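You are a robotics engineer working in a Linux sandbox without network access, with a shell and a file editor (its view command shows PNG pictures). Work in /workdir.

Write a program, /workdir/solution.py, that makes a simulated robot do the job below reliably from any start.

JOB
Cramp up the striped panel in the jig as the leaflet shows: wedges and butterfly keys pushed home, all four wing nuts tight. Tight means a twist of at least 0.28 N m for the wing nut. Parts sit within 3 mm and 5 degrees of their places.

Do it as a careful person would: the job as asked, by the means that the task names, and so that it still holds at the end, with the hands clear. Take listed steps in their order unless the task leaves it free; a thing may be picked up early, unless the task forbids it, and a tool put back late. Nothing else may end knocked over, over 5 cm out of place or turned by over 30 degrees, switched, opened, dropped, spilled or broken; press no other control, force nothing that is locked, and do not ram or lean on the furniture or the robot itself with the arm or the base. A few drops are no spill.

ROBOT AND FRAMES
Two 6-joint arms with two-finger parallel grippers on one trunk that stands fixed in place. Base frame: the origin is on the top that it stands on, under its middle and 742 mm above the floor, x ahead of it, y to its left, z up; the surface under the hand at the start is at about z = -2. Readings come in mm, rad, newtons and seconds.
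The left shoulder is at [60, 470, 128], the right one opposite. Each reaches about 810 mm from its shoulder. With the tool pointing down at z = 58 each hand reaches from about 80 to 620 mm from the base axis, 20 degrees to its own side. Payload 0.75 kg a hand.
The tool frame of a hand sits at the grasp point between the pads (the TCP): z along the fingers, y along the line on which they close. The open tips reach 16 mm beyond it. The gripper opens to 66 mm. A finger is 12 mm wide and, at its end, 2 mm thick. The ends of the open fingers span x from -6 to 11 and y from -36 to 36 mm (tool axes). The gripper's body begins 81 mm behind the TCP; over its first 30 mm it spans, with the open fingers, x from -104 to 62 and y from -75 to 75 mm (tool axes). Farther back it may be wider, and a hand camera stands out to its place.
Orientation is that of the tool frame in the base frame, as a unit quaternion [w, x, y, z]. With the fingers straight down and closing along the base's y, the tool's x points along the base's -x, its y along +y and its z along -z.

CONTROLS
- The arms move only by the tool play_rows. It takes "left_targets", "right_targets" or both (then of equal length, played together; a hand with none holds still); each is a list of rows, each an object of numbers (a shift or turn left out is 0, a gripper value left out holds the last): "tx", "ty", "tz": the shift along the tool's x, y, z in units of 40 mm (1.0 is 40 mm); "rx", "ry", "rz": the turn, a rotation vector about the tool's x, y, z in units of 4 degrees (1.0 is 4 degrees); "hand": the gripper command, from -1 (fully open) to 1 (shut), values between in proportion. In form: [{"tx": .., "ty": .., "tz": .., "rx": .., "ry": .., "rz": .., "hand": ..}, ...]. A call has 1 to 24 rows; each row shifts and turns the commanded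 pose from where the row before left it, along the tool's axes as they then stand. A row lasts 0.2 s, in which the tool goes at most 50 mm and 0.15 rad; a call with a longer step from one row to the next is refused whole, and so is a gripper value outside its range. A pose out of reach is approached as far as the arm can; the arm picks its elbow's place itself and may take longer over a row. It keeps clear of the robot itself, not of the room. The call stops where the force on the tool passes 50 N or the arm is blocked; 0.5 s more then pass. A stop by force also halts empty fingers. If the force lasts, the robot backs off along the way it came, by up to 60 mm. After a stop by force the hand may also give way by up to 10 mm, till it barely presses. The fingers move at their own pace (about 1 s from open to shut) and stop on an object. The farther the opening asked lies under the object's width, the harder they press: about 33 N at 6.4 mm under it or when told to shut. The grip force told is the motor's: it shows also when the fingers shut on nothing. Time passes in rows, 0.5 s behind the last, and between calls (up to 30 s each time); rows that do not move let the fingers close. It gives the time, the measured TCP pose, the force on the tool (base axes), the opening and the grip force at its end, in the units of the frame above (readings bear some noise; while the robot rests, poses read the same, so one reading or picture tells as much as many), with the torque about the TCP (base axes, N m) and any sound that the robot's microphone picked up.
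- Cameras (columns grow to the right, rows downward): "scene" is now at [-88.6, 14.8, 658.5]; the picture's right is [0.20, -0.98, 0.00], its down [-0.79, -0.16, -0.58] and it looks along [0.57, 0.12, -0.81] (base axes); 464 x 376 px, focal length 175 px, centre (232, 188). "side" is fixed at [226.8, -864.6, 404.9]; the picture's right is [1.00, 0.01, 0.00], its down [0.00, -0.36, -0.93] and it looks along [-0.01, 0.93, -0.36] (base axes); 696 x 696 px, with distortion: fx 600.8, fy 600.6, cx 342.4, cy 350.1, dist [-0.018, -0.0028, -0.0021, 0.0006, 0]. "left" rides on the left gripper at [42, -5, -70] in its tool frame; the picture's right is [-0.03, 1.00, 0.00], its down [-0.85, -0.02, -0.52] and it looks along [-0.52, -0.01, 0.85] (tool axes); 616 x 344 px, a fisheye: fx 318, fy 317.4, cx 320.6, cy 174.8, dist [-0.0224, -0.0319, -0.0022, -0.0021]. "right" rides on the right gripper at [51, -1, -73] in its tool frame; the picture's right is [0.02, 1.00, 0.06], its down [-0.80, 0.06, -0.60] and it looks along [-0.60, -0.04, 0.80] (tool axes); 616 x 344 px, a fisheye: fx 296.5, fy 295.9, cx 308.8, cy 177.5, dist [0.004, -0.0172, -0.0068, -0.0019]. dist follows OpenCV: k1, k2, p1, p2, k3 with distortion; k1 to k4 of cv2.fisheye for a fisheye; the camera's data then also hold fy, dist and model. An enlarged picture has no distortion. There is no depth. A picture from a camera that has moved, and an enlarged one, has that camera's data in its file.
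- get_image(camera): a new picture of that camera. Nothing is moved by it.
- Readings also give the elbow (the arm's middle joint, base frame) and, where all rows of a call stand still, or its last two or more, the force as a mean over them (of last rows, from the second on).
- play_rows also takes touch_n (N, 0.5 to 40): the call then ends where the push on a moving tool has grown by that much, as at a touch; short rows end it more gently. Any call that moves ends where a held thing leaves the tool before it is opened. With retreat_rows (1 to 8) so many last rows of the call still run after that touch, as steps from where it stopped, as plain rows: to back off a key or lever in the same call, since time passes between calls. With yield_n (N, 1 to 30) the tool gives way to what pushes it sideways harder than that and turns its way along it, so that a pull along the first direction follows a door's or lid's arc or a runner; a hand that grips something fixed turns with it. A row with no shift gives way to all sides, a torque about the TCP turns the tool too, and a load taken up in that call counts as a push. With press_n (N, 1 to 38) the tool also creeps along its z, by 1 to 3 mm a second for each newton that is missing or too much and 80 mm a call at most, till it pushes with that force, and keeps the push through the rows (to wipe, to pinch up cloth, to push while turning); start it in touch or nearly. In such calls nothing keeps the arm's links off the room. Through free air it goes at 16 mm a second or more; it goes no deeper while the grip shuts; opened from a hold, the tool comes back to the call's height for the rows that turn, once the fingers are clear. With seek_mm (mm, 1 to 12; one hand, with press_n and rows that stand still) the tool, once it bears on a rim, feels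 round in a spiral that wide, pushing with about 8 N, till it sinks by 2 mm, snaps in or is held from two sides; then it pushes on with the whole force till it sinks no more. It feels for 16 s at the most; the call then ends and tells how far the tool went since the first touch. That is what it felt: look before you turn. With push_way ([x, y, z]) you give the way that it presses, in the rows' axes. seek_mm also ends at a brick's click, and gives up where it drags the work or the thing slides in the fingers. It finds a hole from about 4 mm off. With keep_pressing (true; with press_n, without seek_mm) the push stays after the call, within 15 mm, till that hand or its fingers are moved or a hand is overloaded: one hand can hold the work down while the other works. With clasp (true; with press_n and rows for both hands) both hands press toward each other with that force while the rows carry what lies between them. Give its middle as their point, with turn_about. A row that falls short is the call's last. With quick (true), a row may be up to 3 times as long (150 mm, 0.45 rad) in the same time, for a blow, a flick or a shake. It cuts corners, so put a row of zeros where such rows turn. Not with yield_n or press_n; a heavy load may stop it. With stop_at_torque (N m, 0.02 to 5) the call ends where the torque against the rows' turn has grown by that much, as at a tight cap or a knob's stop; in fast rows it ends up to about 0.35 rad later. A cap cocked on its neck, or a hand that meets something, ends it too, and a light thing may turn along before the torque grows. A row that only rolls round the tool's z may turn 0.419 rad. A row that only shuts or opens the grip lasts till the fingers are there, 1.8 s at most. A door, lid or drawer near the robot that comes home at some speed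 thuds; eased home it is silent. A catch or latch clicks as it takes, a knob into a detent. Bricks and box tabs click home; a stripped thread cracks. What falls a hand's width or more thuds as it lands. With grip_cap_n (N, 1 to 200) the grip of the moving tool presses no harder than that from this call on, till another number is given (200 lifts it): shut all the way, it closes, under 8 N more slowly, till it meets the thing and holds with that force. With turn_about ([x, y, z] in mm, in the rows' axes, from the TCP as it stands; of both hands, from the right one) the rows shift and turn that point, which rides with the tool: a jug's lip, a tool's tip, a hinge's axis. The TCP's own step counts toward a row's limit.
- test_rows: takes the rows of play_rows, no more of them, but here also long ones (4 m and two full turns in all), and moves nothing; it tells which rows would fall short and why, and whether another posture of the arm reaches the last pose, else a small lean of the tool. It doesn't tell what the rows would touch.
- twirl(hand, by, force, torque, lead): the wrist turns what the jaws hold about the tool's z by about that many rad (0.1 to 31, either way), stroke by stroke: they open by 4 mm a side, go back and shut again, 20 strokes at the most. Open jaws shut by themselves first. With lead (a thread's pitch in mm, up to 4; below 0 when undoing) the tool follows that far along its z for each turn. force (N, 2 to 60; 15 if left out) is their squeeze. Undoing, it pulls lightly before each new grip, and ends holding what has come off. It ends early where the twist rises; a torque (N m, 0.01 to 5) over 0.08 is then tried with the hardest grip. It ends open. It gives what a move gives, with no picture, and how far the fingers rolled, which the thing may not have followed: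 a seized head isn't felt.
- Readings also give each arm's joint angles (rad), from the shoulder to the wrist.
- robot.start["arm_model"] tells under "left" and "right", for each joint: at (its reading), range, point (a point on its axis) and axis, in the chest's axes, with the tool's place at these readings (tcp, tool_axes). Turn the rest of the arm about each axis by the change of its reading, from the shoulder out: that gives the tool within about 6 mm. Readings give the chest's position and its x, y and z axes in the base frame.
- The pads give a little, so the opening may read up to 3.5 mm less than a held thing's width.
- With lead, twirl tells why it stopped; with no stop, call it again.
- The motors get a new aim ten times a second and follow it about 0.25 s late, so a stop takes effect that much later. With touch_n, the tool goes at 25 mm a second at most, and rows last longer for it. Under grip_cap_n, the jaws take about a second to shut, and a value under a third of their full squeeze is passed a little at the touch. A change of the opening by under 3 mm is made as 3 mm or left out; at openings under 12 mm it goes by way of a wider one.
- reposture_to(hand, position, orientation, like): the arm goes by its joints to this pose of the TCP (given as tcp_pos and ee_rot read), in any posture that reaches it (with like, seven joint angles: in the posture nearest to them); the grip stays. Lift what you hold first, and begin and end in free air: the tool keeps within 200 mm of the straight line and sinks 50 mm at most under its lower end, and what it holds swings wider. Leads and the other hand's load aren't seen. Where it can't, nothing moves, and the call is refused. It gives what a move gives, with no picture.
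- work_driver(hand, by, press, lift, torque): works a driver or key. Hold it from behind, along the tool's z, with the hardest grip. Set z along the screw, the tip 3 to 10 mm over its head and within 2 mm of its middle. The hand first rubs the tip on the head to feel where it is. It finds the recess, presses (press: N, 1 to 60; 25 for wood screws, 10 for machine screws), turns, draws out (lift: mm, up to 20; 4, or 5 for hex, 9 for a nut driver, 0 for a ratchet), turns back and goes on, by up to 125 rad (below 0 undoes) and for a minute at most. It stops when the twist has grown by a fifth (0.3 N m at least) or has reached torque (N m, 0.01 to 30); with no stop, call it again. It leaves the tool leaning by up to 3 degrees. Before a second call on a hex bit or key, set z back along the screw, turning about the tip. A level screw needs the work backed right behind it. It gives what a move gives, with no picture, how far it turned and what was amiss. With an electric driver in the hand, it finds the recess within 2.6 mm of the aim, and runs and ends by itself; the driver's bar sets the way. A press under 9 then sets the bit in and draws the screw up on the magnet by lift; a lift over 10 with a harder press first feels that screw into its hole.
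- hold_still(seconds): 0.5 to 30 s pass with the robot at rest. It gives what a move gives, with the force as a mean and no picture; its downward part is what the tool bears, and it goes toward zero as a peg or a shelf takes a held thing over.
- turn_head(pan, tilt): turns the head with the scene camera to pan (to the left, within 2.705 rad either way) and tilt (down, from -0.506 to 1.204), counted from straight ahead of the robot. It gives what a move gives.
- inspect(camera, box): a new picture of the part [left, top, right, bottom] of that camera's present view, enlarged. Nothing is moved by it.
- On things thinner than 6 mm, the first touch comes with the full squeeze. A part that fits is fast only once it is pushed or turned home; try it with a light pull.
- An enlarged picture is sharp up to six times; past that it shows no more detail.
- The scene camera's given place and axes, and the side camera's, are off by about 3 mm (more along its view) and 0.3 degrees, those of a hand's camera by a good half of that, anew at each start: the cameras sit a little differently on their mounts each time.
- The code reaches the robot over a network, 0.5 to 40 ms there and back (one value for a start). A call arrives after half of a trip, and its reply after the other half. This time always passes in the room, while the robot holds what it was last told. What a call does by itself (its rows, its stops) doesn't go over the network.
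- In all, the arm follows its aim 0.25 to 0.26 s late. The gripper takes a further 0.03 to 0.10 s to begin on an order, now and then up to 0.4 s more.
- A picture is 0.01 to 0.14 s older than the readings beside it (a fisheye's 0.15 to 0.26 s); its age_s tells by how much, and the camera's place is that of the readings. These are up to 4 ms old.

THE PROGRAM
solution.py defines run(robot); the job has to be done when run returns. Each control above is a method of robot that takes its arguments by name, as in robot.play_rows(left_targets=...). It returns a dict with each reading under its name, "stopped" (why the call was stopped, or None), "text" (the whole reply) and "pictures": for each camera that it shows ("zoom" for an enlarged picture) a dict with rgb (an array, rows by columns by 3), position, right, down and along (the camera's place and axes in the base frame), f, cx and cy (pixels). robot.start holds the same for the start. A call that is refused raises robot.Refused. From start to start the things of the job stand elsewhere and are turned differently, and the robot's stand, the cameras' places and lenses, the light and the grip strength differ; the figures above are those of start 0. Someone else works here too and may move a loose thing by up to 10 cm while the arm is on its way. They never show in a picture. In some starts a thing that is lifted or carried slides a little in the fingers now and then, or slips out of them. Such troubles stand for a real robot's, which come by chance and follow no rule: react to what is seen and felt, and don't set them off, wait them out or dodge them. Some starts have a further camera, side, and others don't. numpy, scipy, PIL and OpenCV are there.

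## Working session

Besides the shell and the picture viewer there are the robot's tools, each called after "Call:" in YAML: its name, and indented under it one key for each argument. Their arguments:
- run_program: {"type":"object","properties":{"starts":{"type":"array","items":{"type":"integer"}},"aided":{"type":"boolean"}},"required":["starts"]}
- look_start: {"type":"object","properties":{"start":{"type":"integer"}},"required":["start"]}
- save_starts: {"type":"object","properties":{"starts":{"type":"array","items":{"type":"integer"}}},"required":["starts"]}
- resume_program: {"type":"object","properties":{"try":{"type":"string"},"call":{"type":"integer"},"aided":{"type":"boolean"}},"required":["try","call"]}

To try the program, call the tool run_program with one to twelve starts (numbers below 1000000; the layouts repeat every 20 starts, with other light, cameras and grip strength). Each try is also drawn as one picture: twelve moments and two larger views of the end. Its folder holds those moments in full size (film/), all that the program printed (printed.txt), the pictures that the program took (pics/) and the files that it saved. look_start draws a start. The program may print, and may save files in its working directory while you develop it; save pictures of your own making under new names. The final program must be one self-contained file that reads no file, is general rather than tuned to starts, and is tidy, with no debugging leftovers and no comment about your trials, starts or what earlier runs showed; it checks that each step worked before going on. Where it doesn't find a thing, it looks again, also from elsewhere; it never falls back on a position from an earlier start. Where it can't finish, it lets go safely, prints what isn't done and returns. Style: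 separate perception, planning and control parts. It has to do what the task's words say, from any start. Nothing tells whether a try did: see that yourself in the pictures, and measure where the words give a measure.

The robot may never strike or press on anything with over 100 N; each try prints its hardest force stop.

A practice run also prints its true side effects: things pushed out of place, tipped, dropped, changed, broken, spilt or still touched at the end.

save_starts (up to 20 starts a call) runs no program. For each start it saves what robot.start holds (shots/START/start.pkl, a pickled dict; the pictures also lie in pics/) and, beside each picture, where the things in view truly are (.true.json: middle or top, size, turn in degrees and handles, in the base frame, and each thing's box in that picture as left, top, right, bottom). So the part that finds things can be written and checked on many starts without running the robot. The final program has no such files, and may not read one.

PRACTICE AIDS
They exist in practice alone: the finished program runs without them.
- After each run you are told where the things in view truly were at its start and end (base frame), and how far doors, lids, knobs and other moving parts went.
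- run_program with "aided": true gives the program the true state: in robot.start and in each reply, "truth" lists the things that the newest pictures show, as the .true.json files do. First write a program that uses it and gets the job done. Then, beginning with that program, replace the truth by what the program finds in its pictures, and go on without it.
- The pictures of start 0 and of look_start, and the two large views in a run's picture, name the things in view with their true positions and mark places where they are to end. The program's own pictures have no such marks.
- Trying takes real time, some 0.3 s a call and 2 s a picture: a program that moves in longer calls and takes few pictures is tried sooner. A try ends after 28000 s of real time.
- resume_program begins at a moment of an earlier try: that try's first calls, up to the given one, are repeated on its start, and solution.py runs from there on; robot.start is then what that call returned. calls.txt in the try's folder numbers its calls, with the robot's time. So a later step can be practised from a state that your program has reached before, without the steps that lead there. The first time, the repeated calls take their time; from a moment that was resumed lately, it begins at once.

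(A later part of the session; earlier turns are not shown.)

```bash
cd /workdir && cat src/c_fit.py src/d_parts.py
```

```text
from a_geometry import *
# ======================================================================================
# PERCEPTION: fitting solid models to the edges in pictures
# ======================================================================================


class Frame:
    """Something with a pose, which may ride on another frame."""

    def __init__(self, local=None, parent=None, shape=None):
        self.local = np.eye(4) if local is None else local
        self.parent = parent
        self.shape = shape

    @property
    def pose(self):
        return self.local if self.parent is None else self.parent.pose @ self.local

    @pose.setter
    def pose(self, value):
        self.local = value if self.parent is None else inv(self.parent.pose) @ value

    @property
    def place(self):
        return self.pose[:3, 3]

    def attach(self, parent):
        now = self.pose
        self.parent = parent
        self.pose = now

    def rides_on(self, other):
        return self is other or (self.parent is not None and self.parent.rides_on(other))


class View:
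    """A pinhole picture, its camera's frame and the edges in it."""

    BINS = 12

    def __init__(self, picture, camera, covers=()):
        self.rgb = picture["rgb"]
        self.f = float(picture["f"])
        self.centre = np.array([picture["cx"], picture["cy"]], float) - 0.5
        self.size = np.array(self.rgb.shape[1::-1])
        self.camera = camera
        self.covers = list(covers)
        self.soft = cv2.GaussianBlur(self.rgb.astype(np.float32), (0, 0), 0.9)
        self.gx = cv2.Sobel(self.soft, cv2.CV_32F, 1, 0, scale=0.125)
        self.gy = cv2.Sobel(self.soft, cv2.CV_32F, 0, 1, scale=0.125)
        slopes = np.sqrt((self.gx[::3, ::3] ** 2 + self.gy[::3, ::3] ** 2).mean(2))
        self.noise = max(0.15, float(np.percentile(slopes, 40)))
        self._distances = None

    def project(self, points):
        v = apply(inv(self.camera.pose), points)
        return self.centre + self.f * v[..., :2] / np.maximum(v[..., 2:], 1e-3)

    def shows(self, pixels, border=3):
        return ((pixels >= border) & (pixels <= self.size - 1 - border)).all(-1)

    def hidden(self, points, things):
        out = np.zeros(len(points), bool)
        for thing in list(things) + self.covers:
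            back = inv(thing.pose)
            rest = np.flatnonzero(~out)
            out[rest] = thing.shape.hides(apply(back, self.camera.place), apply(back, points[rest]))
        return out

    def colours(self, pixels):
        return sample(self.soft, pixels[None])[0]

    @property
    def distances(self):
        """For each direction of edge, the distance to the nearest such edge."""
        if self._distances is None:
            xx, yy, xy = (cv2.transform(a * b, np.full((1, 3), 1 / 3))
                          for a, b in ((self.gx, self.gx), (self.gy, self.gy), (self.gx, self.gy)))
            way = 0.5 * np.arctan2(2 * xy, xx - yy)
            level = 1.6 * self.noise + 0.004 * cv2.transform(self.soft, np.full((1, 3), 1 / 3))
            strength = 100 * np.minimum(np.sqrt(xx + yy) / level, 200)
            edges = cv2.Canny((strength * np.cos(way)).astype(np.int16), (strength * np.sin(way)).astype(np.int16),
                              120, 220, L2gradient=True)
            rows, columns = np.nonzero(edges)
            self._distances = np.empty((self.BINS,) + edges.shape, np.float16)
            for k in range(self.BINS):
                along = np.abs(wrap(way[rows, columns] - k * np.pi / self.BINS, np.pi)) < np.pi / self.BINS
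                mask = np.ones(edges.shape, np.uint8)
                mask[rows[along], columns[along]] = 0
                self._distances[k] = cv2.distanceTransform(mask, cv2.DIST_L2, 3).clip(max=999)
        return self._distances


def sample(image, pixels):
    pixels = np.asarray(pixels, np.float32)
    return cv2.remap(image, pixels[..., 0], pixels[..., 1], cv2.INTER_LINEAR, borderMode=cv2.BORDER_REPLICATE)


class Outline:
    """Points on the edges of a thing that a view should show."""

    def __init__(self, view, thing, others=(), spacing=5.0, only=None):
        self.view, self.thing = view, thing
        shape, at = thing.shape, thing.pose
        eye = apply(inv(at), view.camera.place)
        facing = np.einsum("nkj,nj->nk", shape.faces, eye - shape.points) > 0
        pixels = view.project(apply(at, shape.points))
        wanted = view.shows(pixels) & (~shape.smooth | (facing[:, 0] != facing[:, 1]))
        if only is not None:
            wanted &= only(apply(at, shape.points))
        index = np.flatnonzero(wanted)
        ahead = view.project(apply(at, shape.points[index] + shape.ways[index] * shape.lengths[index, None]))
        run = np.cumsum(np.minimum(np.linalg.norm(ahead - pixels[index], axis=1) / spacing, 1))
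        index = index[np.diff(np.floor(run), prepend=0) > 0]
        index = index[~view.hidden(apply(at, shape.points[index]), {thing, *others})]
        self.points, self.ways, self.lines = shape.points[index], shape.ways[index], shape.lines[index]
        self.update()

    def __len__(self):
        return len(self.points)

    def update(self):
        at = self.thing.pose
        self.world = apply(at, self.points)
        self.pixels = self.view.project(self.world)
        self.along = unit(self.view.project(apply(at, self.points + 0.1 * self.ways)) - self.pixels)
        self.across = self.along[:, ::-1] * (1, -1)

    def slopes(self, frames):
        """How the pixels move with a step of each of the frames."""
        camera = self.view.camera.pose
        v = apply(inv(camera), self.world)
        depth = np.maximum(v[:, 2], 1.0)
        lens = np.zeros((len(v), 2, 3))
        lens[:, 0, 0] = lens[:, 1, 1] = self.view.f / depth
        lens[:, :, 2] = -self.view.f * v[:, :2] / depth[:, None] ** 2
        out = np.zeros((len(v), 2, 6 * len(frames)))
        for k, frame in enumerate(frames):
            sign = int(self.thing.rides_on(frame)) - int(self.view.camera.rides_on(frame))
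            if sign:
                at = frame.pose
                shift = sign * lens @ (camera[:3, :3].T @ at[:3, :3])
                out[:, :, 6 * k:6 * k + 3] = shift
                out[:, :, 6 * k + 3:6 * k + 6] = np.cross(apply(inv(at), self.world)[:, None], shift)
        return out

    def match(self, reach):
        """The offset (px) of the likeliest edge across each point, and how clear it is (0 to 1)."""
        view = self.view
        steps = np.arange(-np.ceil(2.5 * reach + 1), np.ceil(2.5 * reach + 1) + 0.1, 1.0)
        line = self.pixels[:, None] + steps[:, None] * self.across[:, None]
        slope = 0
        for side in (-2, 0, 2):
            at = line + side * self.along[:, None]
            slope = slope + (sample(view.gx, at) * self.across[:, :1, None] + sample(view.gy, at) * self.across[:, 1:, None])
        slope = np.sqrt((slope ** 2).mean(2)) / 3
        before, peak, after = slope[:, :-2], slope[:, 1:-1], slope[:, 2:]
        bend = np.maximum(2 * peak - before - after, 1e-6)
        offsets = steps[1:-1] + np.clip(0.5 * (after - before) / bend, -0.5, 0.5)
        level = 2.0 * view.noise + 0.008 * view.colours(self.pixels).mean(1, keepdims=True)
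        strongest = cv2.dilate(slope.astype(np.float32), np.ones((1, 9), np.uint8))[:, 1:-1]
        clear = np.where((peak >= before) & (peak > after) & (peak > 0.5 * level) & (peak > 0.25 * strongest),
                         peak ** 2 / (peak ** 2 + level ** 2), 0)
        best = (clear * peak ** 0.3 * np.exp(-0.5 * (offsets / reach) ** 2)).argmax(1)
        rows = np.arange(len(best))
        return offsets[rows, best], clear[rows, best]

    def support(self):
        """For each point, how well an edge of the picture bears it out (0 to 1)."""
        if not len(self):
            return np.zeros(0)
        offsets, clear = self.match(1.0)
        return clear * np.exp(-0.5 * (offsets / 0.8) ** 2)


class Fit:
    """Moves frames till the things' edges lie on those of the views.

    doubts maps each frame that may move to its uncertainty: six spreads along and
    about its own axes, or their covariance.
    """

    def __init__(self, views, things, doubts, others=(), only=None, spacing=5.0):
        self.views, self.things, self.only, self.spacing = list(views), list(things), only, spacing
        self.others = {*things, *others}
        self.frames = list(doubts)
        self.start = self.state
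        self.prior = np.zeros((6 * len(doubts),) * 2)
        for k, doubt in enumerate(doubts.values()):
            doubt = np.asarray(doubt, float)
            self.prior[6 * k:6 * k + 6, 6 * k:6 * k + 6] = doubt if doubt.ndim == 2 else np.diag(doubt ** 2)
        self.prior += 1e-10 * np.eye(len(self.prior))
        self.stiffness = np.linalg.inv(self.prior)
        self.covariance = self.prior
        self.trace()

    @property
    def state(self):
        return [frame.local for frame in self.frames]

    @state.setter
    def state(self, poses):
        for frame, local in zip(self.frames, poses):
            frame.local = local

    def trace(self):
        outlines = [Outline(view, thing, self.others, self.spacing, self.only)
                    for view in self.views for thing in self.things]
        self.outlines = [outline for outline in outlines if len(outline)]

    def move(self, state, step):
        self.state = [nudged(local, step[6 * k:6 * k + 6]) for k, local in enumerate(state)]
        for outline in self.outlines:
            outline.update()

    def strain(self):
        return np.concatenate([difference(a, b) for a, b in zip(self.start, self.state)])

    def guesses(self, count, tries):
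        """Promising steps within the doubts, by an annealed random search."""
        random = np.random.default_rng(0)
        root = np.linalg.cholesky(self.prior)
        thin = max(1, sum(map(len, self.outlines)) // 250)
        parts = []
        for outline in self.outlines:
            across = outline.across[::thin]
            bins = np.round(np.arctan2(across[:, 1], across[:, 0]) / np.pi * View.BINS).astype(int) % View.BINS
            parts.append((outline.view, outline.pixels[::thin], outline.slopes(self.frames)[::thin] @ root, bins))
        slopes = np.concatenate([part[2] for part in parts])
        power, axes = np.linalg.eigh(np.einsum("nik,nil->kl", slopes, slopes) / len(slopes))
        power = np.sqrt(power.clip(1e-9))

        def scores(steps, reach):
            total = 0
            for view, pixels, slope, bins in parts:
                at = np.rint(pixels[:, :, None] + slope @ steps.T).astype(np.int32)
                far = view.distances[bins[:, None], at[:, 1].clip(0, view.size[1] - 1), at[:, 0].clip(0, view.size[0] - 1)]
                total = total + (1 / (1 + (far.astype(np.float32) / reach) ** 2)).sum(0)
            return total / len(slopes) - 0.002 * (steps ** 2).sum(1)

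        def distinct(steps, values, apart, most):
            order, kept = np.argsort(-values), []
            spots = steps @ axes * power
            while len(order) and len(kept) < most:
                kept.append(order[0])
                order = order[np.linalg.norm(spots[order] - spots[order[0]], axis=1) > apart]
            return steps[kept]

        reach = max(2.0, power.max() / 3)
        steps = 1.2 * random.standard_normal((tries, len(root)))
        while reach > 1.2:
            best = distinct(steps, scores(steps, reach), reach, tries // 40)
            jumps = random.standard_normal((len(best), 30, len(root))) * np.minimum(0.6, 0.5 * reach / power)
            jumps[:, 0] = 0
            steps = (best[:, None] + jumps @ axes.T).reshape(-1, len(root))
            reach *= 0.75
        return distinct(steps, scores(steps, 1.5), 2.0, count) @ root.T

    def refine(self, reaches):
        for reach in reaches:
            if not self.outlines:
                return
            rows, offsets, weights = [], [], []
            for outline in self.outlines:
                offset, clear = outline.match(reach)
                rows.append(np.einsum("ni,nik->nk", outline.across, outline.slopes(self.frames)))
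                offsets.append(offset)
                weights.append(clear / np.sqrt(1 + np.bincount(outline.lines)[outline.lines] / 10))
            rows, offsets, weights = np.vstack(rows), np.concatenate(offsets), np.concatenate(weights)
            strain, step = self.strain(), np.zeros(len(self.prior))
            for _ in range(4):
                weight = weights / (1 + ((offsets - rows @ step) / reach) ** 2) ** 2 / max(1.0, reach) ** 2
                self.covariance = np.linalg.inv(rows.T @ (rows * weight[:, None]) + self.stiffness)
                step = self.covariance @ (rows.T @ (weight * offsets) - self.stiffness @ strain)
            self.move(self.state, step)

    def support(self, thing=None):
        """The share of the edges that the views bear out, and the number of points."""
        values = [o.support() for o in self.outlines if thing in (None, o.thing)]
        return (float(np.concatenate(values).mean()), sum(map(len, values))) if values else (0.0, 0)

    def solve(self, guesses=4, tries=1200):
        if not self.outlines:
            return self
        first, results = self.state, []
        for step in [np.zeros(len(self.prior))] + list(self.guesses(guesses, tries) if guesses else []):
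            self.move(first, step)
            self.refine((3, 2, 1.4, 1))
            share, count = self.support()
            strain = self.strain()
            results.append((share * min(count, 300) - 0.3 * strain @ self.stiffness @ strain, self.state))
        self.state = max(results, key=lambda result: result[0])[1]
        self.trace()
        self.refine((1.5, 1, 0.8, 0.7))
        return self

    def undo(self):
        self.state = self.start
from c_fit import *
# ======================================================================================
# MODELS: the parts and their places in the jig (nominal mm; z = 0 is a thing's foot)
# ======================================================================================

RAIL_TOP, PANEL_TOP, BAR_TOP, WASHER_TOP, STUD_TOP = 34.0, 54.0, 78.0, 82.5, 90.0
FENCE, STAVE_WIDTH, POCKET_DEPTH, POCKETS = 78.1, 52.0, 10.0, (22.0, -65.0)
STUD_X, STUD_Y, SLOT_Y, WEDGE_LEAN = 106.0, 112.0, 48.0, 4 * DEG
TRAY_TOP, WALL_GAP = 10.0, 55.0
TRAY_SEATS = {"wedge": [(117, y, 12) for y in (-34, 34)], "washer": [(x, y, 19) for x in (0, 58) for y in (-34, 34)]}
STAVES = ["dark stave", "light stave"]
FINGERTIP = np.array([4.0, 0.0, 15.0])


def jig_pieces():
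    pieces = [[box(-124.9, 124.9, -164.9, 164.9, 0, 12)],
              [bevelled(FENCE, 96.2, -90, 90, [(12, 0), (49, 0), (52, 3)])]]
    for s in (1, -1):
        pieces += [[box(-121.9, 121.9, s * 97.1, s * 126.9, 12, RAIL_TOP)],
                   [bevelled(-70, 70, s * 140.45, s * 158, [(12, 0), (43, 0), (46, 3)])],
                   [np.vstack([rectangle(-122, x, s * 24, s * 72, z) for x, z in ((-84, 12), (-89.45, 54))])]]
        pieces += [[bevelled(-95, -82.15, s * a, s * b, [(12, 0), (52, 0), (54, 2)])]
                   for a, b in ((24, SLOT_Y - 15.65), (SLOT_Y + 15.65, 72))]
        for t in (1, -1):
            pieces += [[turned(t * STUD_X, s * STUD_Y, [(RAIL_TOP, 3.95), (88.4, 3.95), (STUD_TOP, 2.95)], 20)],
                       [turned(t * 105, s * 148, [(11, 4), (12.2, 4)], 20)]]
    return pieces


def stave_pieces(pockets):
    cuts = [prism([(x - 6.4, s * 26), (x + 6.4, s * 26), (x + 12.4, s * 6.6), (x - 12.4, s * 6.6)], 20 - POCKET_DEPTH, 20)
            for x, s in pockets]
    return [[bevelled(-140, 140, -26, 26, [(0, 0.4), (0.4, 0), (20, 0)])] + cuts]


def key_pieces():
    return [[[(side * (half - inset), end * max(y - inset, 0), z)
              for side in (1, -1) for half, y in ((6, 0), (12, 19)) for z, inset in ((0, 1), (1.3, 0), (24, 0))]]
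            for end in (1, -1)]


def nut_pieces():
    wing = [(6, 1), (12, 3), (19, 11), (19.5, 18), (16, 22), (11, 20), (6, 11)]
    return ([[turned(0, 0, [(0, 8), (10, 8)]), turned(0, 0, [(0, 4.3), (10, 4.3)])]]
            + [[[(s * x, y, z) for x, z in wing for y in (-2, 2)]] for s in (1, -1)])


def finger_pieces(side):
    """A finger in tool axes, with the inner edge of its tip at y = 0."""
    def slab(outline):
        return [(x, side * y, z) for x, z, outer in outline for y in (0.104 * (14.2 - z), outer)]

    waist = [(-20.6, -40, 25.8), (20.2, -40, 25.8)]
    knuckle = [(x, z, 25.8) for x, z in ((27.2, -47.6), (28.7, -52.4), (27.2, -57.2), (20, -81), (-20, -81), (-25.4, -53))]
    return [[slab([(-0.5, 14.2, 1.45), (9.5, 14.2, 1.45)] + waist)], [slab(waist + knuckle)]]


def hand_pieces():
    """The gripper's body, its bracket and the hand camera, in tool axes."""
    return [[box(-38, 38, -75, 75, -125, -81)], [box(36, 66, -20, 20, -100, -60)],
            [np.vstack([rectangle(-104, 0, -32, 32, -81), rectangle(-140, 40, -32, 32, -170)])]]


def trunk_pieces(shoulders):
    """What stands still of the robot: the camera's post and the feet of the arms."""
    pieces = [[turned(0, 0, [(-10, 55), (40, 55)], 12)], [np.vstack([turned(x, 0, [(z, 35)], 12) for x, z in ((0, 0), (-200, 500))])]]
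    for x, y, z in shoulders:
        pieces += [[turned(x, y, [(-10, radius), (top, radius)], 12)] for radius, top in ((105, 11), (65, 82), (35, z + 25))]
    return pieces


def leaflet_pieces(width):
    return [[[(x, y, z) for x, z in ((-8, 0), (180, 330), (300, 0)) for y in (-width / 2 - 10, width / 2 + 10)]]]


PIECES = {
    "jig": jig_pieces(),
    "tray": [[box(-140, 140, -62, 62, 0, TRAY_TOP)], [box(98, 136, -60, 60, TRAY_TOP, 36)]],
    "dark stave": stave_pieces([(x, 1) for x in POCKETS]),
    "light stave": stave_pieces([(-s * x, s) for x in POCKETS for s in (1, -1)]),
    "key": key_pieces(),
    "wedge": [[np.vstack([rectangle(-15, 15, -3.5, 3.5, 0), rectangle(-15, 15, -8.4, 8.4, 70)])]],
    "bar": [[box(-124, 124, -14, 14, 0, 24)] + [turned(x, 0, [(0, 4.8), (24, 4.8)]) for x in (-STUD_X, STUD_X)]],
    "washer": [[turned(0, 0, [(0, 12), (4.5, 12)], 36), turned(0, 0, [(0, 4.5), (4.5, 4.5)])]],
    "nut": nut_pieces(),
}


@functools.cache
def shape_of(kind, scale):
    return Shape(PIECES[kind], scale, spacing=0.5 if kind in ("key", "washer", "nut") else 1.0)


class Thing(Frame):
    """A part of the job, the jig or the tray."""

    def __init__(self, kind, scale, at=None):
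        super().__init__(at, None, shape_of(kind, scale))
        self.kind, self.scale = kind, scale
        self.size = np.ptp(self.shape.hull.corners, axis=0)

    @property
    def corners(self):
        return apply(self.pose, self.shape.hull.corners)

    @property
    def middle(self):
        return apply(self.pose, self.shape.hull.middle)
```

```bash
cd /workdir && cat src/e_survey.py src/g_eyes.py
```

```text
from d_parts import *
# ======================================================================================
# PERCEPTION: finding the things on the table
# ======================================================================================


class Trouble(Exception):
    """A step did not work."""


class Overhead:
    """A view redrawn from straight above at some height, with colours relative to the ground's."""

    def __init__(self, view, middle, half, step=3.0):
        self.view, self.step = view, step
        xs, ys = (np.arange(-h, h + step / 2, step) for h in np.broadcast_to(half, 2))
        self.places = middle + np.stack(np.meshgrid(xs, ys, [0.0], indexing="ij"), -1)[:, :, 0]
        pixels = view.project(self.places)
        self.free = view.shows(pixels)
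        self.tones = np.log(sample(view.soft, pixels) + 4)
        warmth = self.warmth
        self.tones -= np.median(self.tones[warmth <= np.percentile(warmth, 60)], axis=0)

    @property
    def warmth(self):
        return self.tones[..., 0] - self.tones[..., 2]

    def likeness(self, kind):
        """How much each place looks like a thing of that kind (0 to 1)."""
        red, green, blue = np.moveaxis(self.tones, -1, 0)
        value = {"key": np.minimum(np.minimum(-blue / 0.6, (0.45 - red) / 0.3), (red - blue) / 0.22),
                 "leaflet": np.minimum(blue / 0.25, red / 0.7),
                 "washer": np.minimum(np.minimum((red - blue) / 0.2, (blue + 0.5) / 0.2), (0.9 - red + blue) / 0.4),
                 "wedge": (red - green - 0.55) / 0.3,
                 "nut": (green - blue - 0.5) / 0.5}.get(kind, (red - blue) / 0.45)
        return (value.clip(0, 1) * self.free).astype(np.float32)

    def exclude(self, things):
        hidden = self.view.hidden(self.places.reshape(-1, 3), things).reshape(self.free.shape)
        self.free &= ~ndimage.binary_dilation(hidden)

    def largest(self, mask):
        """The corners of the hull of a mask's largest patch."""
        labels, _ = ndimage.label(ndimage.binary_opening(mask, iterations=2))
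        if not labels.any():
            return None
        places = self.places[labels == np.bincount(labels[labels > 0]).argmax()]
        return places[ConvexHull(places[:, :2]).vertices]

    def left_edge(self):
        """A level pose on the table's left edge, with x along it."""
        table = ndimage.binary_opening(self.free & (self.warmth < 0.15), iterations=2)
        edge = np.array([places[row][-1] for places, row in zip(self.places, table) if places[0, 0] > 200 and row.any()])
        slope, y, *_ = theilslopes(edge[:, 1], edge[:, 0], method="joint")
        return flat(0, y, 0, np.arctan(slope))

    def keep_to_table(self):
        table = self.largest(self.free & (self.warmth < 0.15))
        self.free &= Convex(prism(table[:, :2], -999, 999)).outside(self.places) < -8

    def blobs(self, kind, size, count):
        """Level poses at which an oblong of that size stands out."""
        likeness = self.likeness(kind)
        half, rim = np.asarray(size[:2]) / 2, 12.0
        steps = np.arange(-(n := int((np.hypot(*half) + rim) / self.step) + 1), n + 1) * self.step
        grid = np.stack(np.meshgrid(steps, steps, indexing="ij"), -1)
        yaws, scores = np.arange(0, np.pi, 8.0 / half.max()), []
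        for yaw in yaws:
            beyond = (np.abs(grid @ rot(Z * yaw)[:2, :2]) - half).max(-1)
            inside, around = beyond <= 0, (beyond > 0.4 * rim) & (beyond < rim)
            scores.append(cv2.filter2D(likeness, -1, inside / inside.sum() - 0.7 * around / around.sum()))
        best, which, found = np.max(scores, 0), np.argmax(scores, 0), []
        while len(found) < count and best.max() > 0.1:
            at = np.unravel_index(best.argmax(), best.shape)
            found.append(flat(*self.places[at], yaws[which[at]]))
            best[(np.abs(apply(inv(found[-1]), self.places)[..., :2]) < 1.2 * half).all(-1)] = 0
        return found


def best_fit(views, choices, doubt, others, guesses=3):
    """Fits each of the things chosen; gives (support, thing) of the one that fits best."""
    results = [(Fit(views, [thing], {thing: doubt}, others, spacing=3).solve(guesses, 600).support(), thing)
               for thing in choices]
    return max(((share * count / (count + 8), thing) for (share, count), thing in results),
               key=lambda result: result[0], default=(0.0, None))


class Scene:
    """What is known of the things. Their sizes share one scale, which the jig gives."""

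    TABLE = -3.0
    MIDDLE, HALF = np.array([360.0, 0.0, 0.0]), (400, 720)

    def __init__(self, view, shoulders):
        self.scale, self.things = 1.0, []
        self.fixtures = [Frame(shape=Shape(trunk_pieces(shoulders), spacing=50))]
        self.jig = self._find_jig(view)
        self.things.append(self.jig)
        self.find(view, STAVES, 3)
        self._find_leaflet(view)
        self.wall = Frame(self.overhead(view, 0).left_edge() @ pose(WALL_GAP * Y),
                          shape=Shape([[box(-600, 1200, 0, 400, -100, 900)]], spacing=500))
        self.fixtures.append(self.wall)

    def of(self, *kinds):
        return [thing for thing in self.things if thing.kind in kinds]

    def overhead(self, view, height):
        overhead = Overhead(view, self.MIDDLE + Z * (self.TABLE + height), self.HALF)
        overhead.keep_to_table()
        overhead.exclude(self.things + self.fixtures)
        return overhead

    def _find_jig(self, view):
        eye, overhead = view.camera.place, self.overhead(view, 15)
        for guess in (1.0, 1.06, 0.94):
            for at in overhead.blobs("jig", Thing("jig", 1.0).size * guess, 2):
                at = shifted(at, -15 * Z)
                at = pose(eye + (at[:3, 3] - eye) / guess, at[:3, :3])
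                for yaw in (0, np.pi):
                    jig = Thing("jig", 1.0, at @ flat(0, 0, 0, yaw))
                    ray = np.r_[apply(inv(jig.pose), eye), 0, 0, 0]
                    doubt = np.diag(np.square([10, 10, 0, 0, 0, 0.05])) + np.outer(ray, ray) * 0.03 ** 2
                    if best_fit([view], [jig], doubt, [], guesses=6)[0] > 0.55:
                        self.scale = float((eye[2] - self.TABLE) / (eye[2] - jig.place[2]))
                        return Thing("jig", self.scale, pose(eye + (jig.place - eye) * self.scale, jig.pose[:3, :3]))
        raise Trouble("the jig is not to be seen")

    def _find_leaflet(self, view):
        """The leaflet leans back from its foot, the longest edge of it that faces the camera."""
        overhead = self.overhead(view, 0)
        corners = overhead.largest(overhead.likeness("leaflet") > 0.7)
        if corners is not None:
            edges = np.roll(corners, -1, 0) - corners
            foot = np.argmax(np.cross(edges, Z) @ (view.camera.place - corners.mean(0)))
            back = unit(np.cross(Z, edges[foot]))
            self.fixtures.append(Frame(pose(corners[foot] + edges[foot] / 2, np.c_[back, np.cross(Z, back), Z]),
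                                       shape=Shape(leaflet_pieces(np.linalg.norm(edges[foot])), spacing=50)))

    def find(self, view, kinds, count, ground=0.0):
        """Adds things of these kinds, which stand at that height over the table, till there are so many."""
        if len(self.of(*kinds)) >= count:
            return
        size = Thing(kinds[0], self.scale).size
        height = min(size[2] * 0.7, 8 if kinds[0] == "tray" else 20)
        small = size.max() < 60
        yaws = np.arange(4) * np.pi / 4 if small else (0, np.pi)
        doubt = [5, 5, 0, 0, 0, 0.25] if small else [6, 6, 0.3, 0, 0, 0.04]
        overhead = self.overhead(view, ground + height)
        while len(self.of(*kinds)) < count:
            best, found = 0.55, None
            for at in overhead.blobs(kinds[0], size, 8):
                choices = [Thing(kind, self.scale, at @ flat(0, 0, -height, yaw)) for kind in kinds for yaw in yaws]
                support, thing = best_fit([view], choices, doubt, self.things)
                if support > best and self.has_room(thing):
                    best, found = support, thing
                if best > 0.62:
                    break
            if found is None:
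                return
            self.things.append(found)
            overhead.exclude([found])

    def has_room(self, thing):
        points = apply(thing.pose, thing.shape.points[::5])
        return all((other.shape.clearance(apply(inv(other.pose), points)) < 0.3).mean() < 0.3
                   and np.linalg.norm(other.middle - thing.middle) > 8
                   for other in self.things if other.kind != "tray" and other is not thing)

    def find_all(self, view):
        self.find(view, ["tray"], 1)
        for tray in self.of("tray"):
            for kind, seats in TRAY_SEATS.items():
                for seat in seats:
                    thing = Thing(kind, self.scale, tray.pose @ flat(*np.multiply(seat, self.scale), np.pi / 2))
                    if len(self.of(kind)) < len(seats) and self.has_room(thing):
                        if best_fit([view], [thing], [1, 1, 0.5, 0, 0, 0.02], self.things)[0] > 0.3:
                            self.things.append(thing)
            self.find(view, ["nut"], 4, tray.place[2] + TRAY_TOP * self.scale - self.TABLE)
        for kinds, count in ((STAVES, 3), (["bar"], 2), (["key"], 4)):
            self.find(view, kinds, count)
from f_arm import *
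class Eyes:
    """Takes pictures and keeps the scene and the arms' calibrations true to them."""

    def __init__(self, robot, arms):
        self.robot = robot
        robot.turn_head(pan=0.0, tilt=1.0)
        view = self.panorama()
        self.scene = Scene(view, [arm.kinematics.shoulder for arm in arms])
        self.scene.find_all(view)

    def panorama(self):
        """The scene camera's view of the table, put together from enlarged tiles."""
        whole = self.robot.get_image(camera="scene")["pictures"]["scene"]["rgb"]
        high, wide = whole.shape[0] // 4, whole.shape[1] // 4
        rows, first = [], None
        for top in range(high // 2, 3 * high, high):
            rows.append([])
            for left in range(0, 4 * wide, wide):
                tile = self.robot.inspect(camera="scene", box=[left, top, left + wide, top + high])["pictures"]["zoom"]
                gain = whole[top:top + high, left:left + wide].mean((0, 1)) / tile["rgb"].mean((0, 1))
                rows[-1].append((tile["rgb"] * gain).clip(0, 255).astype(np.uint8))
                first = first or tile
        return View(dict(first, rgb=np.vstack([np.hstack(row) for row in rows])), Frame(camera_pose(first)))

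    @staticmethod
    def find_fingers(arm):
        """Finds how the hand camera sits from where it sees the fingers."""
        doubt = np.diag(np.square([2, 1.5, 2, 0.003, 0.003, 0.003]))
        for gap in (66, 24):
            arm.set_gap(gap)
            view = arm.picture(170)
            view.covers = []
            fit = Fit([view], arm.fingers, {arm.mount: doubt}, spacing=3,
                      only=lambda points: apply(inv(arm.tool.pose), points)[:, 2] > -39).solve(6)
            if fit.support()[0] > 0.35:
                doubt = fit.covariance
            else:
                fit.undo()

    def look(self, arm, unsure=None, row=120):
        """Looks with the hand camera and gives the things that it bears out.

        unsure maps things whose poses are in doubt to their spreads.
        """
        view, unsure = arm.picture(row), unsure or {}
        near = [thing for thing in self.scene.things if thing is not arm.held
                and np.linalg.norm(thing.middle - arm.tip) < 170 + thing.shape.hull.radius]
        others = near + [arm.held] * bool(arm.held)
        doubts = {arm.tool: arm.calibration.doubt(arm.joints)}
        doubts.update({thing: [0.7, 0.7, 0.1, 0, 0, 1 / thing.size.max()] for thing in near if thing.kind != "jig"})
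        doubts.update(unsure)
        joint = Fit([view], near, doubts, others)
        Fit([view], near, {arm.tool: doubts[arm.tool]}, others, spacing=7).solve(5, 1600)
        seen = self._see_held(view, arm, near)
        for thing, doubt in unsure.items():
            Fit([view], [thing], {thing: doubt}, others).solve()
        joint.trace()
        joint.refine((2.5, 1.5, 1, 0.8, 0.7))
        supports = {thing: joint.support(thing) for thing in near}
        standing = {thing for thing, (share, count) in supports.items() if share * count > 0.38 * count + 3}
        if sum(np.prod(supports[thing]) for thing in standing) < 20:
            joint.undo()
            return seen
        joint.state = [now if frame in standing or frame is arm.tool else before
                       for frame, now, before in zip(joint.frames, joint.state, joint.start)]
        arm.calibration.learn(arm.joints, arm.tool.pose, joint.covariance[:6, :6])
        return seen | standing

    @staticmethod
    def _see_held(view, arm, others):
        if arm.held:
            doubt = spread(arm.held.local, pose(FINGERTIP), [2, 0.7, 2, 0.02, 0.05, 0.03])
            fit = Fit([view], [arm.held], {arm.held: doubt}, others, spacing=3).solve()
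            if fit.support()[0] > 0.4:
                return {arm.held}
            fit.undo()
        return set()
```

```bash
cd /workdir && cat src/h_plan.py tools/mk.py tools/show.py tools/lg.sh; ls runs
```

```text
from g_eyes import *
# ======================================================================================
# PLANNING: grips, hand-overs and ways through the air
# ======================================================================================

DOWN = np.diag([-1.0, 1.0, -1.0, 1.0])


def pointing(at, tilt=0.0):
    """The tool with its fingertips at a pose's origin, pointing down its z and closing along its y."""
    return at @ pose(5 * abs(np.sin(tilt)) * Z, Y * tilt) @ DOWN @ pose(-FINGERTIP)


class Grip:
    """A way to hold a thing: the tool's pose in the thing's axes."""

    def __init__(self, at, tilt, width, cost=0.0):
        self.tool, self.width = pointing(at, tilt), width
        self.opening = min(66.0, width + 13)
        self.cost = cost + (tilt / (10 * DEG)) ** 2


def grips_of(thing):
    scale = thing.scale
    across, along = (0, np.pi), (np.pi / 2, -np.pi / 2)
    yaws, width, height, offsets = {
        "key": (across, 38, 14, [0]),
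        "wedge": (along, 30, 54, [0]),
        "bar": (across, 28, 10, [0, 25, -25]),
        "washer": (np.arange(12) * np.pi / 6, 24, 0.5, [0]),
        "nut": (along, 39, 6, [0]),
    }.get(thing.kind, (across, STAVE_WIDTH, 11.5, [0, 42, -42]))
    return [Grip(flat(offset * scale, 0, height * scale, yaw), tilt * DEG, width * scale, (offset / 15) ** 2)
            for yaw in yaws for offset in offsets for tilt in (0, 6, -6, 12, -12, 18, -18, 25, -25)]


def likenesses(thing, at):
    """The poses in which a thing does as well as in this one."""
    count = {"dark stave": 1, "washer": 12, "nut": 12}.get(thing.kind, 2)
    return [at @ flat(0, 0, 0, 2 * np.pi * k / count) for k in range(count)]


class Planner:
    """Keeps the hands and what they hold within reach and clear of the scene."""

    def __init__(self, scene, arms):
        self.scene, self.arms = scene, arms

    @staticmethod
    def hand_points(arm, gap):
        points = [finger.shape.points[::9] + Y * side * gap / 2 for side, finger in zip((1, -1), arm.fingers)]
        return np.vstack(points + [arm.tool.shape.points])

    def clearance(self, points, but=(), table=True):
        """For each point, about how far it is from the nearest thing (30 mm at the most)."""
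        room = np.minimum(30.0, points[:, 2] - self.scene.TABLE if table else np.full(len(points), 30.0))
        for thing in self.scene.things + self.scene.fixtures:
            if thing not in but:
                corners = apply(thing.pose, thing.shape.hull.corners)
                near = np.flatnonzero(((points > corners.min(0) - 30) & (points < corners.max(0) + 30)).all(1))
                if len(near):
                    room[near] = np.minimum(room[near], thing.shape.clearance(apply(inv(thing.pose), points[near])))
        return room

    def elbow_room(self, arm, joints):
        wall = self.scene.wall.pose
        return (wall[:3, 3] - arm.kinematics.heel(joints)) @ wall[:3, 1] - 42

    def strain(self, arm, joints, least_bend=0.42):
        """How awkward a posture is; infinite out of reach."""
        kinematics = arm.kinematics
        bend = joints[2] - kinematics.crank
        if (bend < least_bend or self.elbow_room(arm, joints) < 15
                or (joints < kinematics.low + 0.25).any() or (joints > kinematics.high - 0.25).any()):
            return np.inf
        return (max(0.0, 1.0 - bend) / 0.22) ** 2

    def within_reach(self, arm, tool):
        """The posture for a pose in the air, moved out or leant about the fingertips as far as the arm needs."""
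        tip = apply(tool, FINGERTIP)
        hinge = unit(np.cross(tip - arm.kinematics.shoulder, Z))
        for _ in range(20):
            if self.elbow_room(arm, arm.calibration.joints(tool)) > 0:
                break
            tool = shifted(tool, 5 * np.cross(Z, hinge))
        for lean in np.arange(0, 50 * DEG, 2 * DEG):
            joints = arm.calibration.joints(swung(tool, tip, hinge * lean))
            if joints[2] - arm.kinematics.crank > 0.36:
                return joints
        raise Trouble(f"a place is out of the {arm.side} arm's reach")

    def strains(self, arm, tools):
        """The strains of many poses that lie close together."""
        joints = arm.kinematics.joints(tools[0])
        error = arm.kinematics.tool(joints) @ inv(arm.calibration.tool(joints))
        return np.array([self.strain(arm, arm.kinematics.joints(shifted(error @ tool, 12 * Z))) for tool in tools])

    def crowding(self, arm, tool, gap, but):
        """What it costs that the hand comes near other things; infinite if it touches."""
        points = self.hand_points(arm, gap)
        room = (self.clearance(apply(tool, points), but, table=False) - (FINGERTIP[2] - points[:, 2]) * 0.08).min()
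        return np.inf if room < 0 else (max(0.0, 6 - room) / 3) ** 2

    def hops(self, thing, start, ends, arms):
        """The ways (cost, arm, grip, end) to carry a thing from one pose to one of some others."""
        grips, found = grips_of(thing), []
        for arm in arms:
            first = self.strains(arm, [start @ grip.tool for grip in grips])
            pairs = [(cost + grip.cost, grip, end) for cost, grip in zip(first, grips) if cost < np.inf for end in ends]
            tools = [end @ grip.tool for _, grip, end in pairs]
            for (cost, grip, end), tool, last in zip(pairs, tools, self.strains(arm, tools) if tools else []):
                if last < np.inf:
                    looking_away = 1 + tool[:3, 0] @ np.tanh((self.scene.jig.place - tool[:3, 3]) / 150 * (1, 1, 0))
                    found.append((cost + last + 0.7 * looking_away, arm, grip, end))
        return sorted(found, key=lambda hop: hop[0])

    def best_hop(self, thing, start, ends, arms):
        best, crowded = (np.inf, None, None, None), {}
        for cost, arm, grip, end in self.hops(thing, start, ends, arms):
            if cost >= best[0]:
                break
            if (arm, grip) not in crowded:
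                crowded[arm, grip] = self.crowding(arm, start @ grip.tool, grip.opening, [thing])
            cost += crowded[arm, grip]
            if cost < best[0]:
                cost += self.crowding(arm, shifted(end @ grip.tool, 12 * Z), grip.width + 4, [thing])
            if cost < best[0]:
                best = (cost, arm, grip, end)
        return best

    def resting_places(self, thing):
        """Free places on the table between the arms, the roomiest first."""
        found = []
        yaws = [np.pi / 2] if thing.size.max() > 100 else [0] if thing.kind == "washer" else np.arange(4) * np.pi / 4
        for x, y, yaw in itertools.product(range(80, 200, 12), range(-60, 61, 20), yaws):
            at = flat(x, y, self.scene.TABLE, yaw + yaw_of(self.scene.jig.pose))
            room = self.clearance(apply(at, thing.shape.points[::8]), [thing], table=False).min()
            if room > 8:
                found.append((room - abs(y) / 20 - abs(x - 140) / 40, at))
        return [at for _, at in sorted(found, key=lambda place: -place[0])[:4]]

    def next_hop(self, thing, goal):
        """(arm, grip, end, last): to the goal, or to a place where the other hand or grip takes over."""
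        cost, *hop = self.best_hop(thing, thing.pose, likenesses(thing, goal), self.arms)
        last = True
        for place in self.resting_places(thing) if cost > 6 else []:
            to_there, *first = self.best_hop(thing, thing.pose, likenesses(thing, place), self.arms)
            if to_there + 5 < cost:
                total = 5 + to_there + self.best_hop(thing, place, likenesses(thing, goal), self.arms)[0]
                if total < cost:
                    cost, hop, last = total, first, False
        if cost == np.inf:
            raise Trouble(f"no hand can get at the {thing.kind}")
        return (*hop, last)

    def best_tool(self, choices, gap, but=()):
        """The best (arm, pose) of some (cost, pose) choices for the empty hand."""
        best = (np.inf, None, None)
        for arm in self.arms:
            costs = self.strains(arm, [tool for _, tool in choices]) + [
                cost + np.linalg.norm(difference(arm.tool.pose, tool) / np.repeat([150, 3], 3)) for cost, tool in choices]
            for k in np.argsort(costs):
                if costs[k] < best[0] and (cost := costs[k] + self.crowding(arm, choices[k][1], gap, but)) < best[0]:
                    best = (cost, arm, choices[k][1])
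        if best[1] is None:
            raise Trouble("no hand can get there")
        return best[1:]

    def room_along(self, arm, postures, gap):
        """The least clearance on a way, not counting what is near at its very ends."""
        points = self.hand_points(arm, gap)
        if arm.held:
            points = np.vstack([points, apply(arm.held.local, arm.held.shape.points[::9])])
        joints = [postures[0]] + [joints for a, b in itertools.pairwise(postures) for joints in arm.line(a, b, 0.4)]
        swept = np.array([apply(arm.calibration.tool(posture), points) for posture in joints])
        room = self.clearance(swept.reshape(-1, 3), [arm.held]).reshape(len(swept), -1).min(1)
        aside = np.minimum(*(np.linalg.norm((swept - swept[k])[..., :2], axis=-1).max(1) for k in (0, -1)))
        return min(np.where(aside < 12, 30.0, room + (25 - 0.4 * aside).clip(0)).min(),
                   25 + 2 * min(self.elbow_room(arm, posture) for posture in joints[1:]))

    def way(self, arm, tool, gap):
        """Postures that take the tool to a pose: up, over and down, no higher than is needed."""
        start, end, best = arm.tool.pose, self.within_reach(arm, tool), (-np.inf, None)
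        shoulder = arm.kinematics.shoulder
        for turn_aside in (False, True):
            for height in (0, 90, 120, 150, 175, 200, 240):
                up, down = ([self.within_reach(arm, shifted(at, Z * (height - at[2, 3])))] if height > at[2, 3] + 3 else []
                            for at in (start, tool))
                postures = up + down + [end]
                if turn_aside:
                    middle = arm.kinematics.joints(flat(shoulder[0] + 270, 0.75 * shoulder[1], max(height, 150)) @ DOWN)
                    postures = up + [np.r_[middle[:5], roll] for roll in (arm.joints[5], end[5])] + down + [end]
                room = self.room_along(arm, [arm.joints] + postures, gap)
                if room > 22:
                    return postures
                best = max(best, (room, postures), key=lambda way: way[0])
        if best[0] < 6:
            raise Trouble(f"the {arm.side} arm has no clear way")
        return best[1]
"""mk.py [last=N] [state=runs/x:K] [extra=exp/file.py] [final]"""
import sys,glob
from cat import cat
o=dict((a.split('=')+[''])[:2] for a in sys.argv[1:])
files=sorted(glob.glob('/workdir/src/?_*.py'))
if 'final' in o: s=cat(files)
else:
    s=cat(files+['/workdir/exp/dev.py']+([o['extra']] if 'extra' in o else []))+f"LAST={o.get('last',99)}\n"
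    if 'state' in o:
        d,k=o['state'].split(':');f=glob.glob(f'/workdir/runs/{d}/state_{int(k):02d}_*')[0];s+=f"STATE={open(f).read()!r}\n";print('resume call',f.split('_')[-1][:-4])
open('/workdir/solution.py','w').write(s);compile(s,'s','exec')
"""show.py run n1 n2 ... [raw] [k=scale] [c=cols]"""
import sys,pickle;sys.path.insert(0,'/workdir/src')
from g_eyes import *
from shapes_dev import sheet
FS=[Shape(finger_pieces(s),spacing=5) for s in(1,-1)]
def load(run):
    return {d[1]:d[2] for d in pickle.load(open(f'/workdir/runs/{run}/data.pkl','rb')) if d[0]=='view'}
def view(run,V,n):
    d=V[n];rgb=cv2.imread(f'/workdir/runs/{run}/v/{n:04d}.jpg')[...,::-1]
    cov=[Frame(d['tool']@pose((x,s*(d['gap']/2-.5),.5)),None,f) for s,f in zip((1,-1),FS) for x in(-.6,.8)] if d['side'] else []
    return View(dict(rgb=rgb,f=d['f'],cx=d['centre'][0]+.5,cy=d['centre'][1]+.5),Frame(d['cam']),cov),[Thing(*t) for t in d['things']]
def overlay(v,things,name,k):
    im=cv2.resize((255*(v.rgb[...,::-1]/255)**0.7).astype(np.uint8),None,fx=k,fy=k,interpolation=cv2.INTER_AREA if k<1 else cv2.INTER_CUBIC)
    for t in things:
        o=Outline(v,t,things,7/k)
        for p,s in zip(o.pixels,o.support()): cv2.circle(im,tuple(np.rint(((p+.5)*k-.5)*16).astype(int)),12,(0,255,0) if s>.4 else (0,0,255),-1,cv2.LINE_AA,4)
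    cv2.putText(im,name,(5,20),0,.6,(0,255,255),2);return im
if __name__=='__main__':
    run=sys.argv[1];V=load(run);o=dict((a.split('=')+[''])[:2] for a in sys.argv[2:] if not a.lstrip('-').isdigit());ims=[]
    for a in sys.argv[2:]:
        if a.lstrip('-').isdigit():
            n=sorted(V)[int(a)] if int(a)<0 else min(V,key=lambda n:abs(n-int(a)));v,th=view(run,V,n);ims.append(overlay(v,[] if 'raw' in o else th,str(n),float(o.get('k',.65))))
    sheet(ims,min(len(ims),int(o.get('c',3))),'/workdir/view/a.png')
#!/bin/bash
# lg.sh run fromstep tostep
awk -v a=$2 -v b=$3 '/STEP/{for(i=1;i<=NF;i++)if($i=="STEP")k=$(i+1)} k>=a&&k<=b' /workdir/runs/$1/log.txt | sed -E 's/ +/ /g; s/\[ /[/g; s/\. / /g; s/\.\]/]/g; s/ \]/]/g; s/^\[([0-9]+) [0-9]+s\]/\1/; s/ [0-9.]+s$//; s/-0 /0 /g' | grep -v " way " | cut -c1-${4:-210}
002_start0
003_start7
004_start9
005_start9
006_start13
006_start9
007_start13
008_start0
008_start1
008_start2
008_start3
008_start4
008_start5
008_start6
008_start7
008_start8
008_start9
009_start9
010_start2
010_start3
011_start2
011_start8
011_start9
012_start3
013_start3
014_start3
015_start2
016_start2
```

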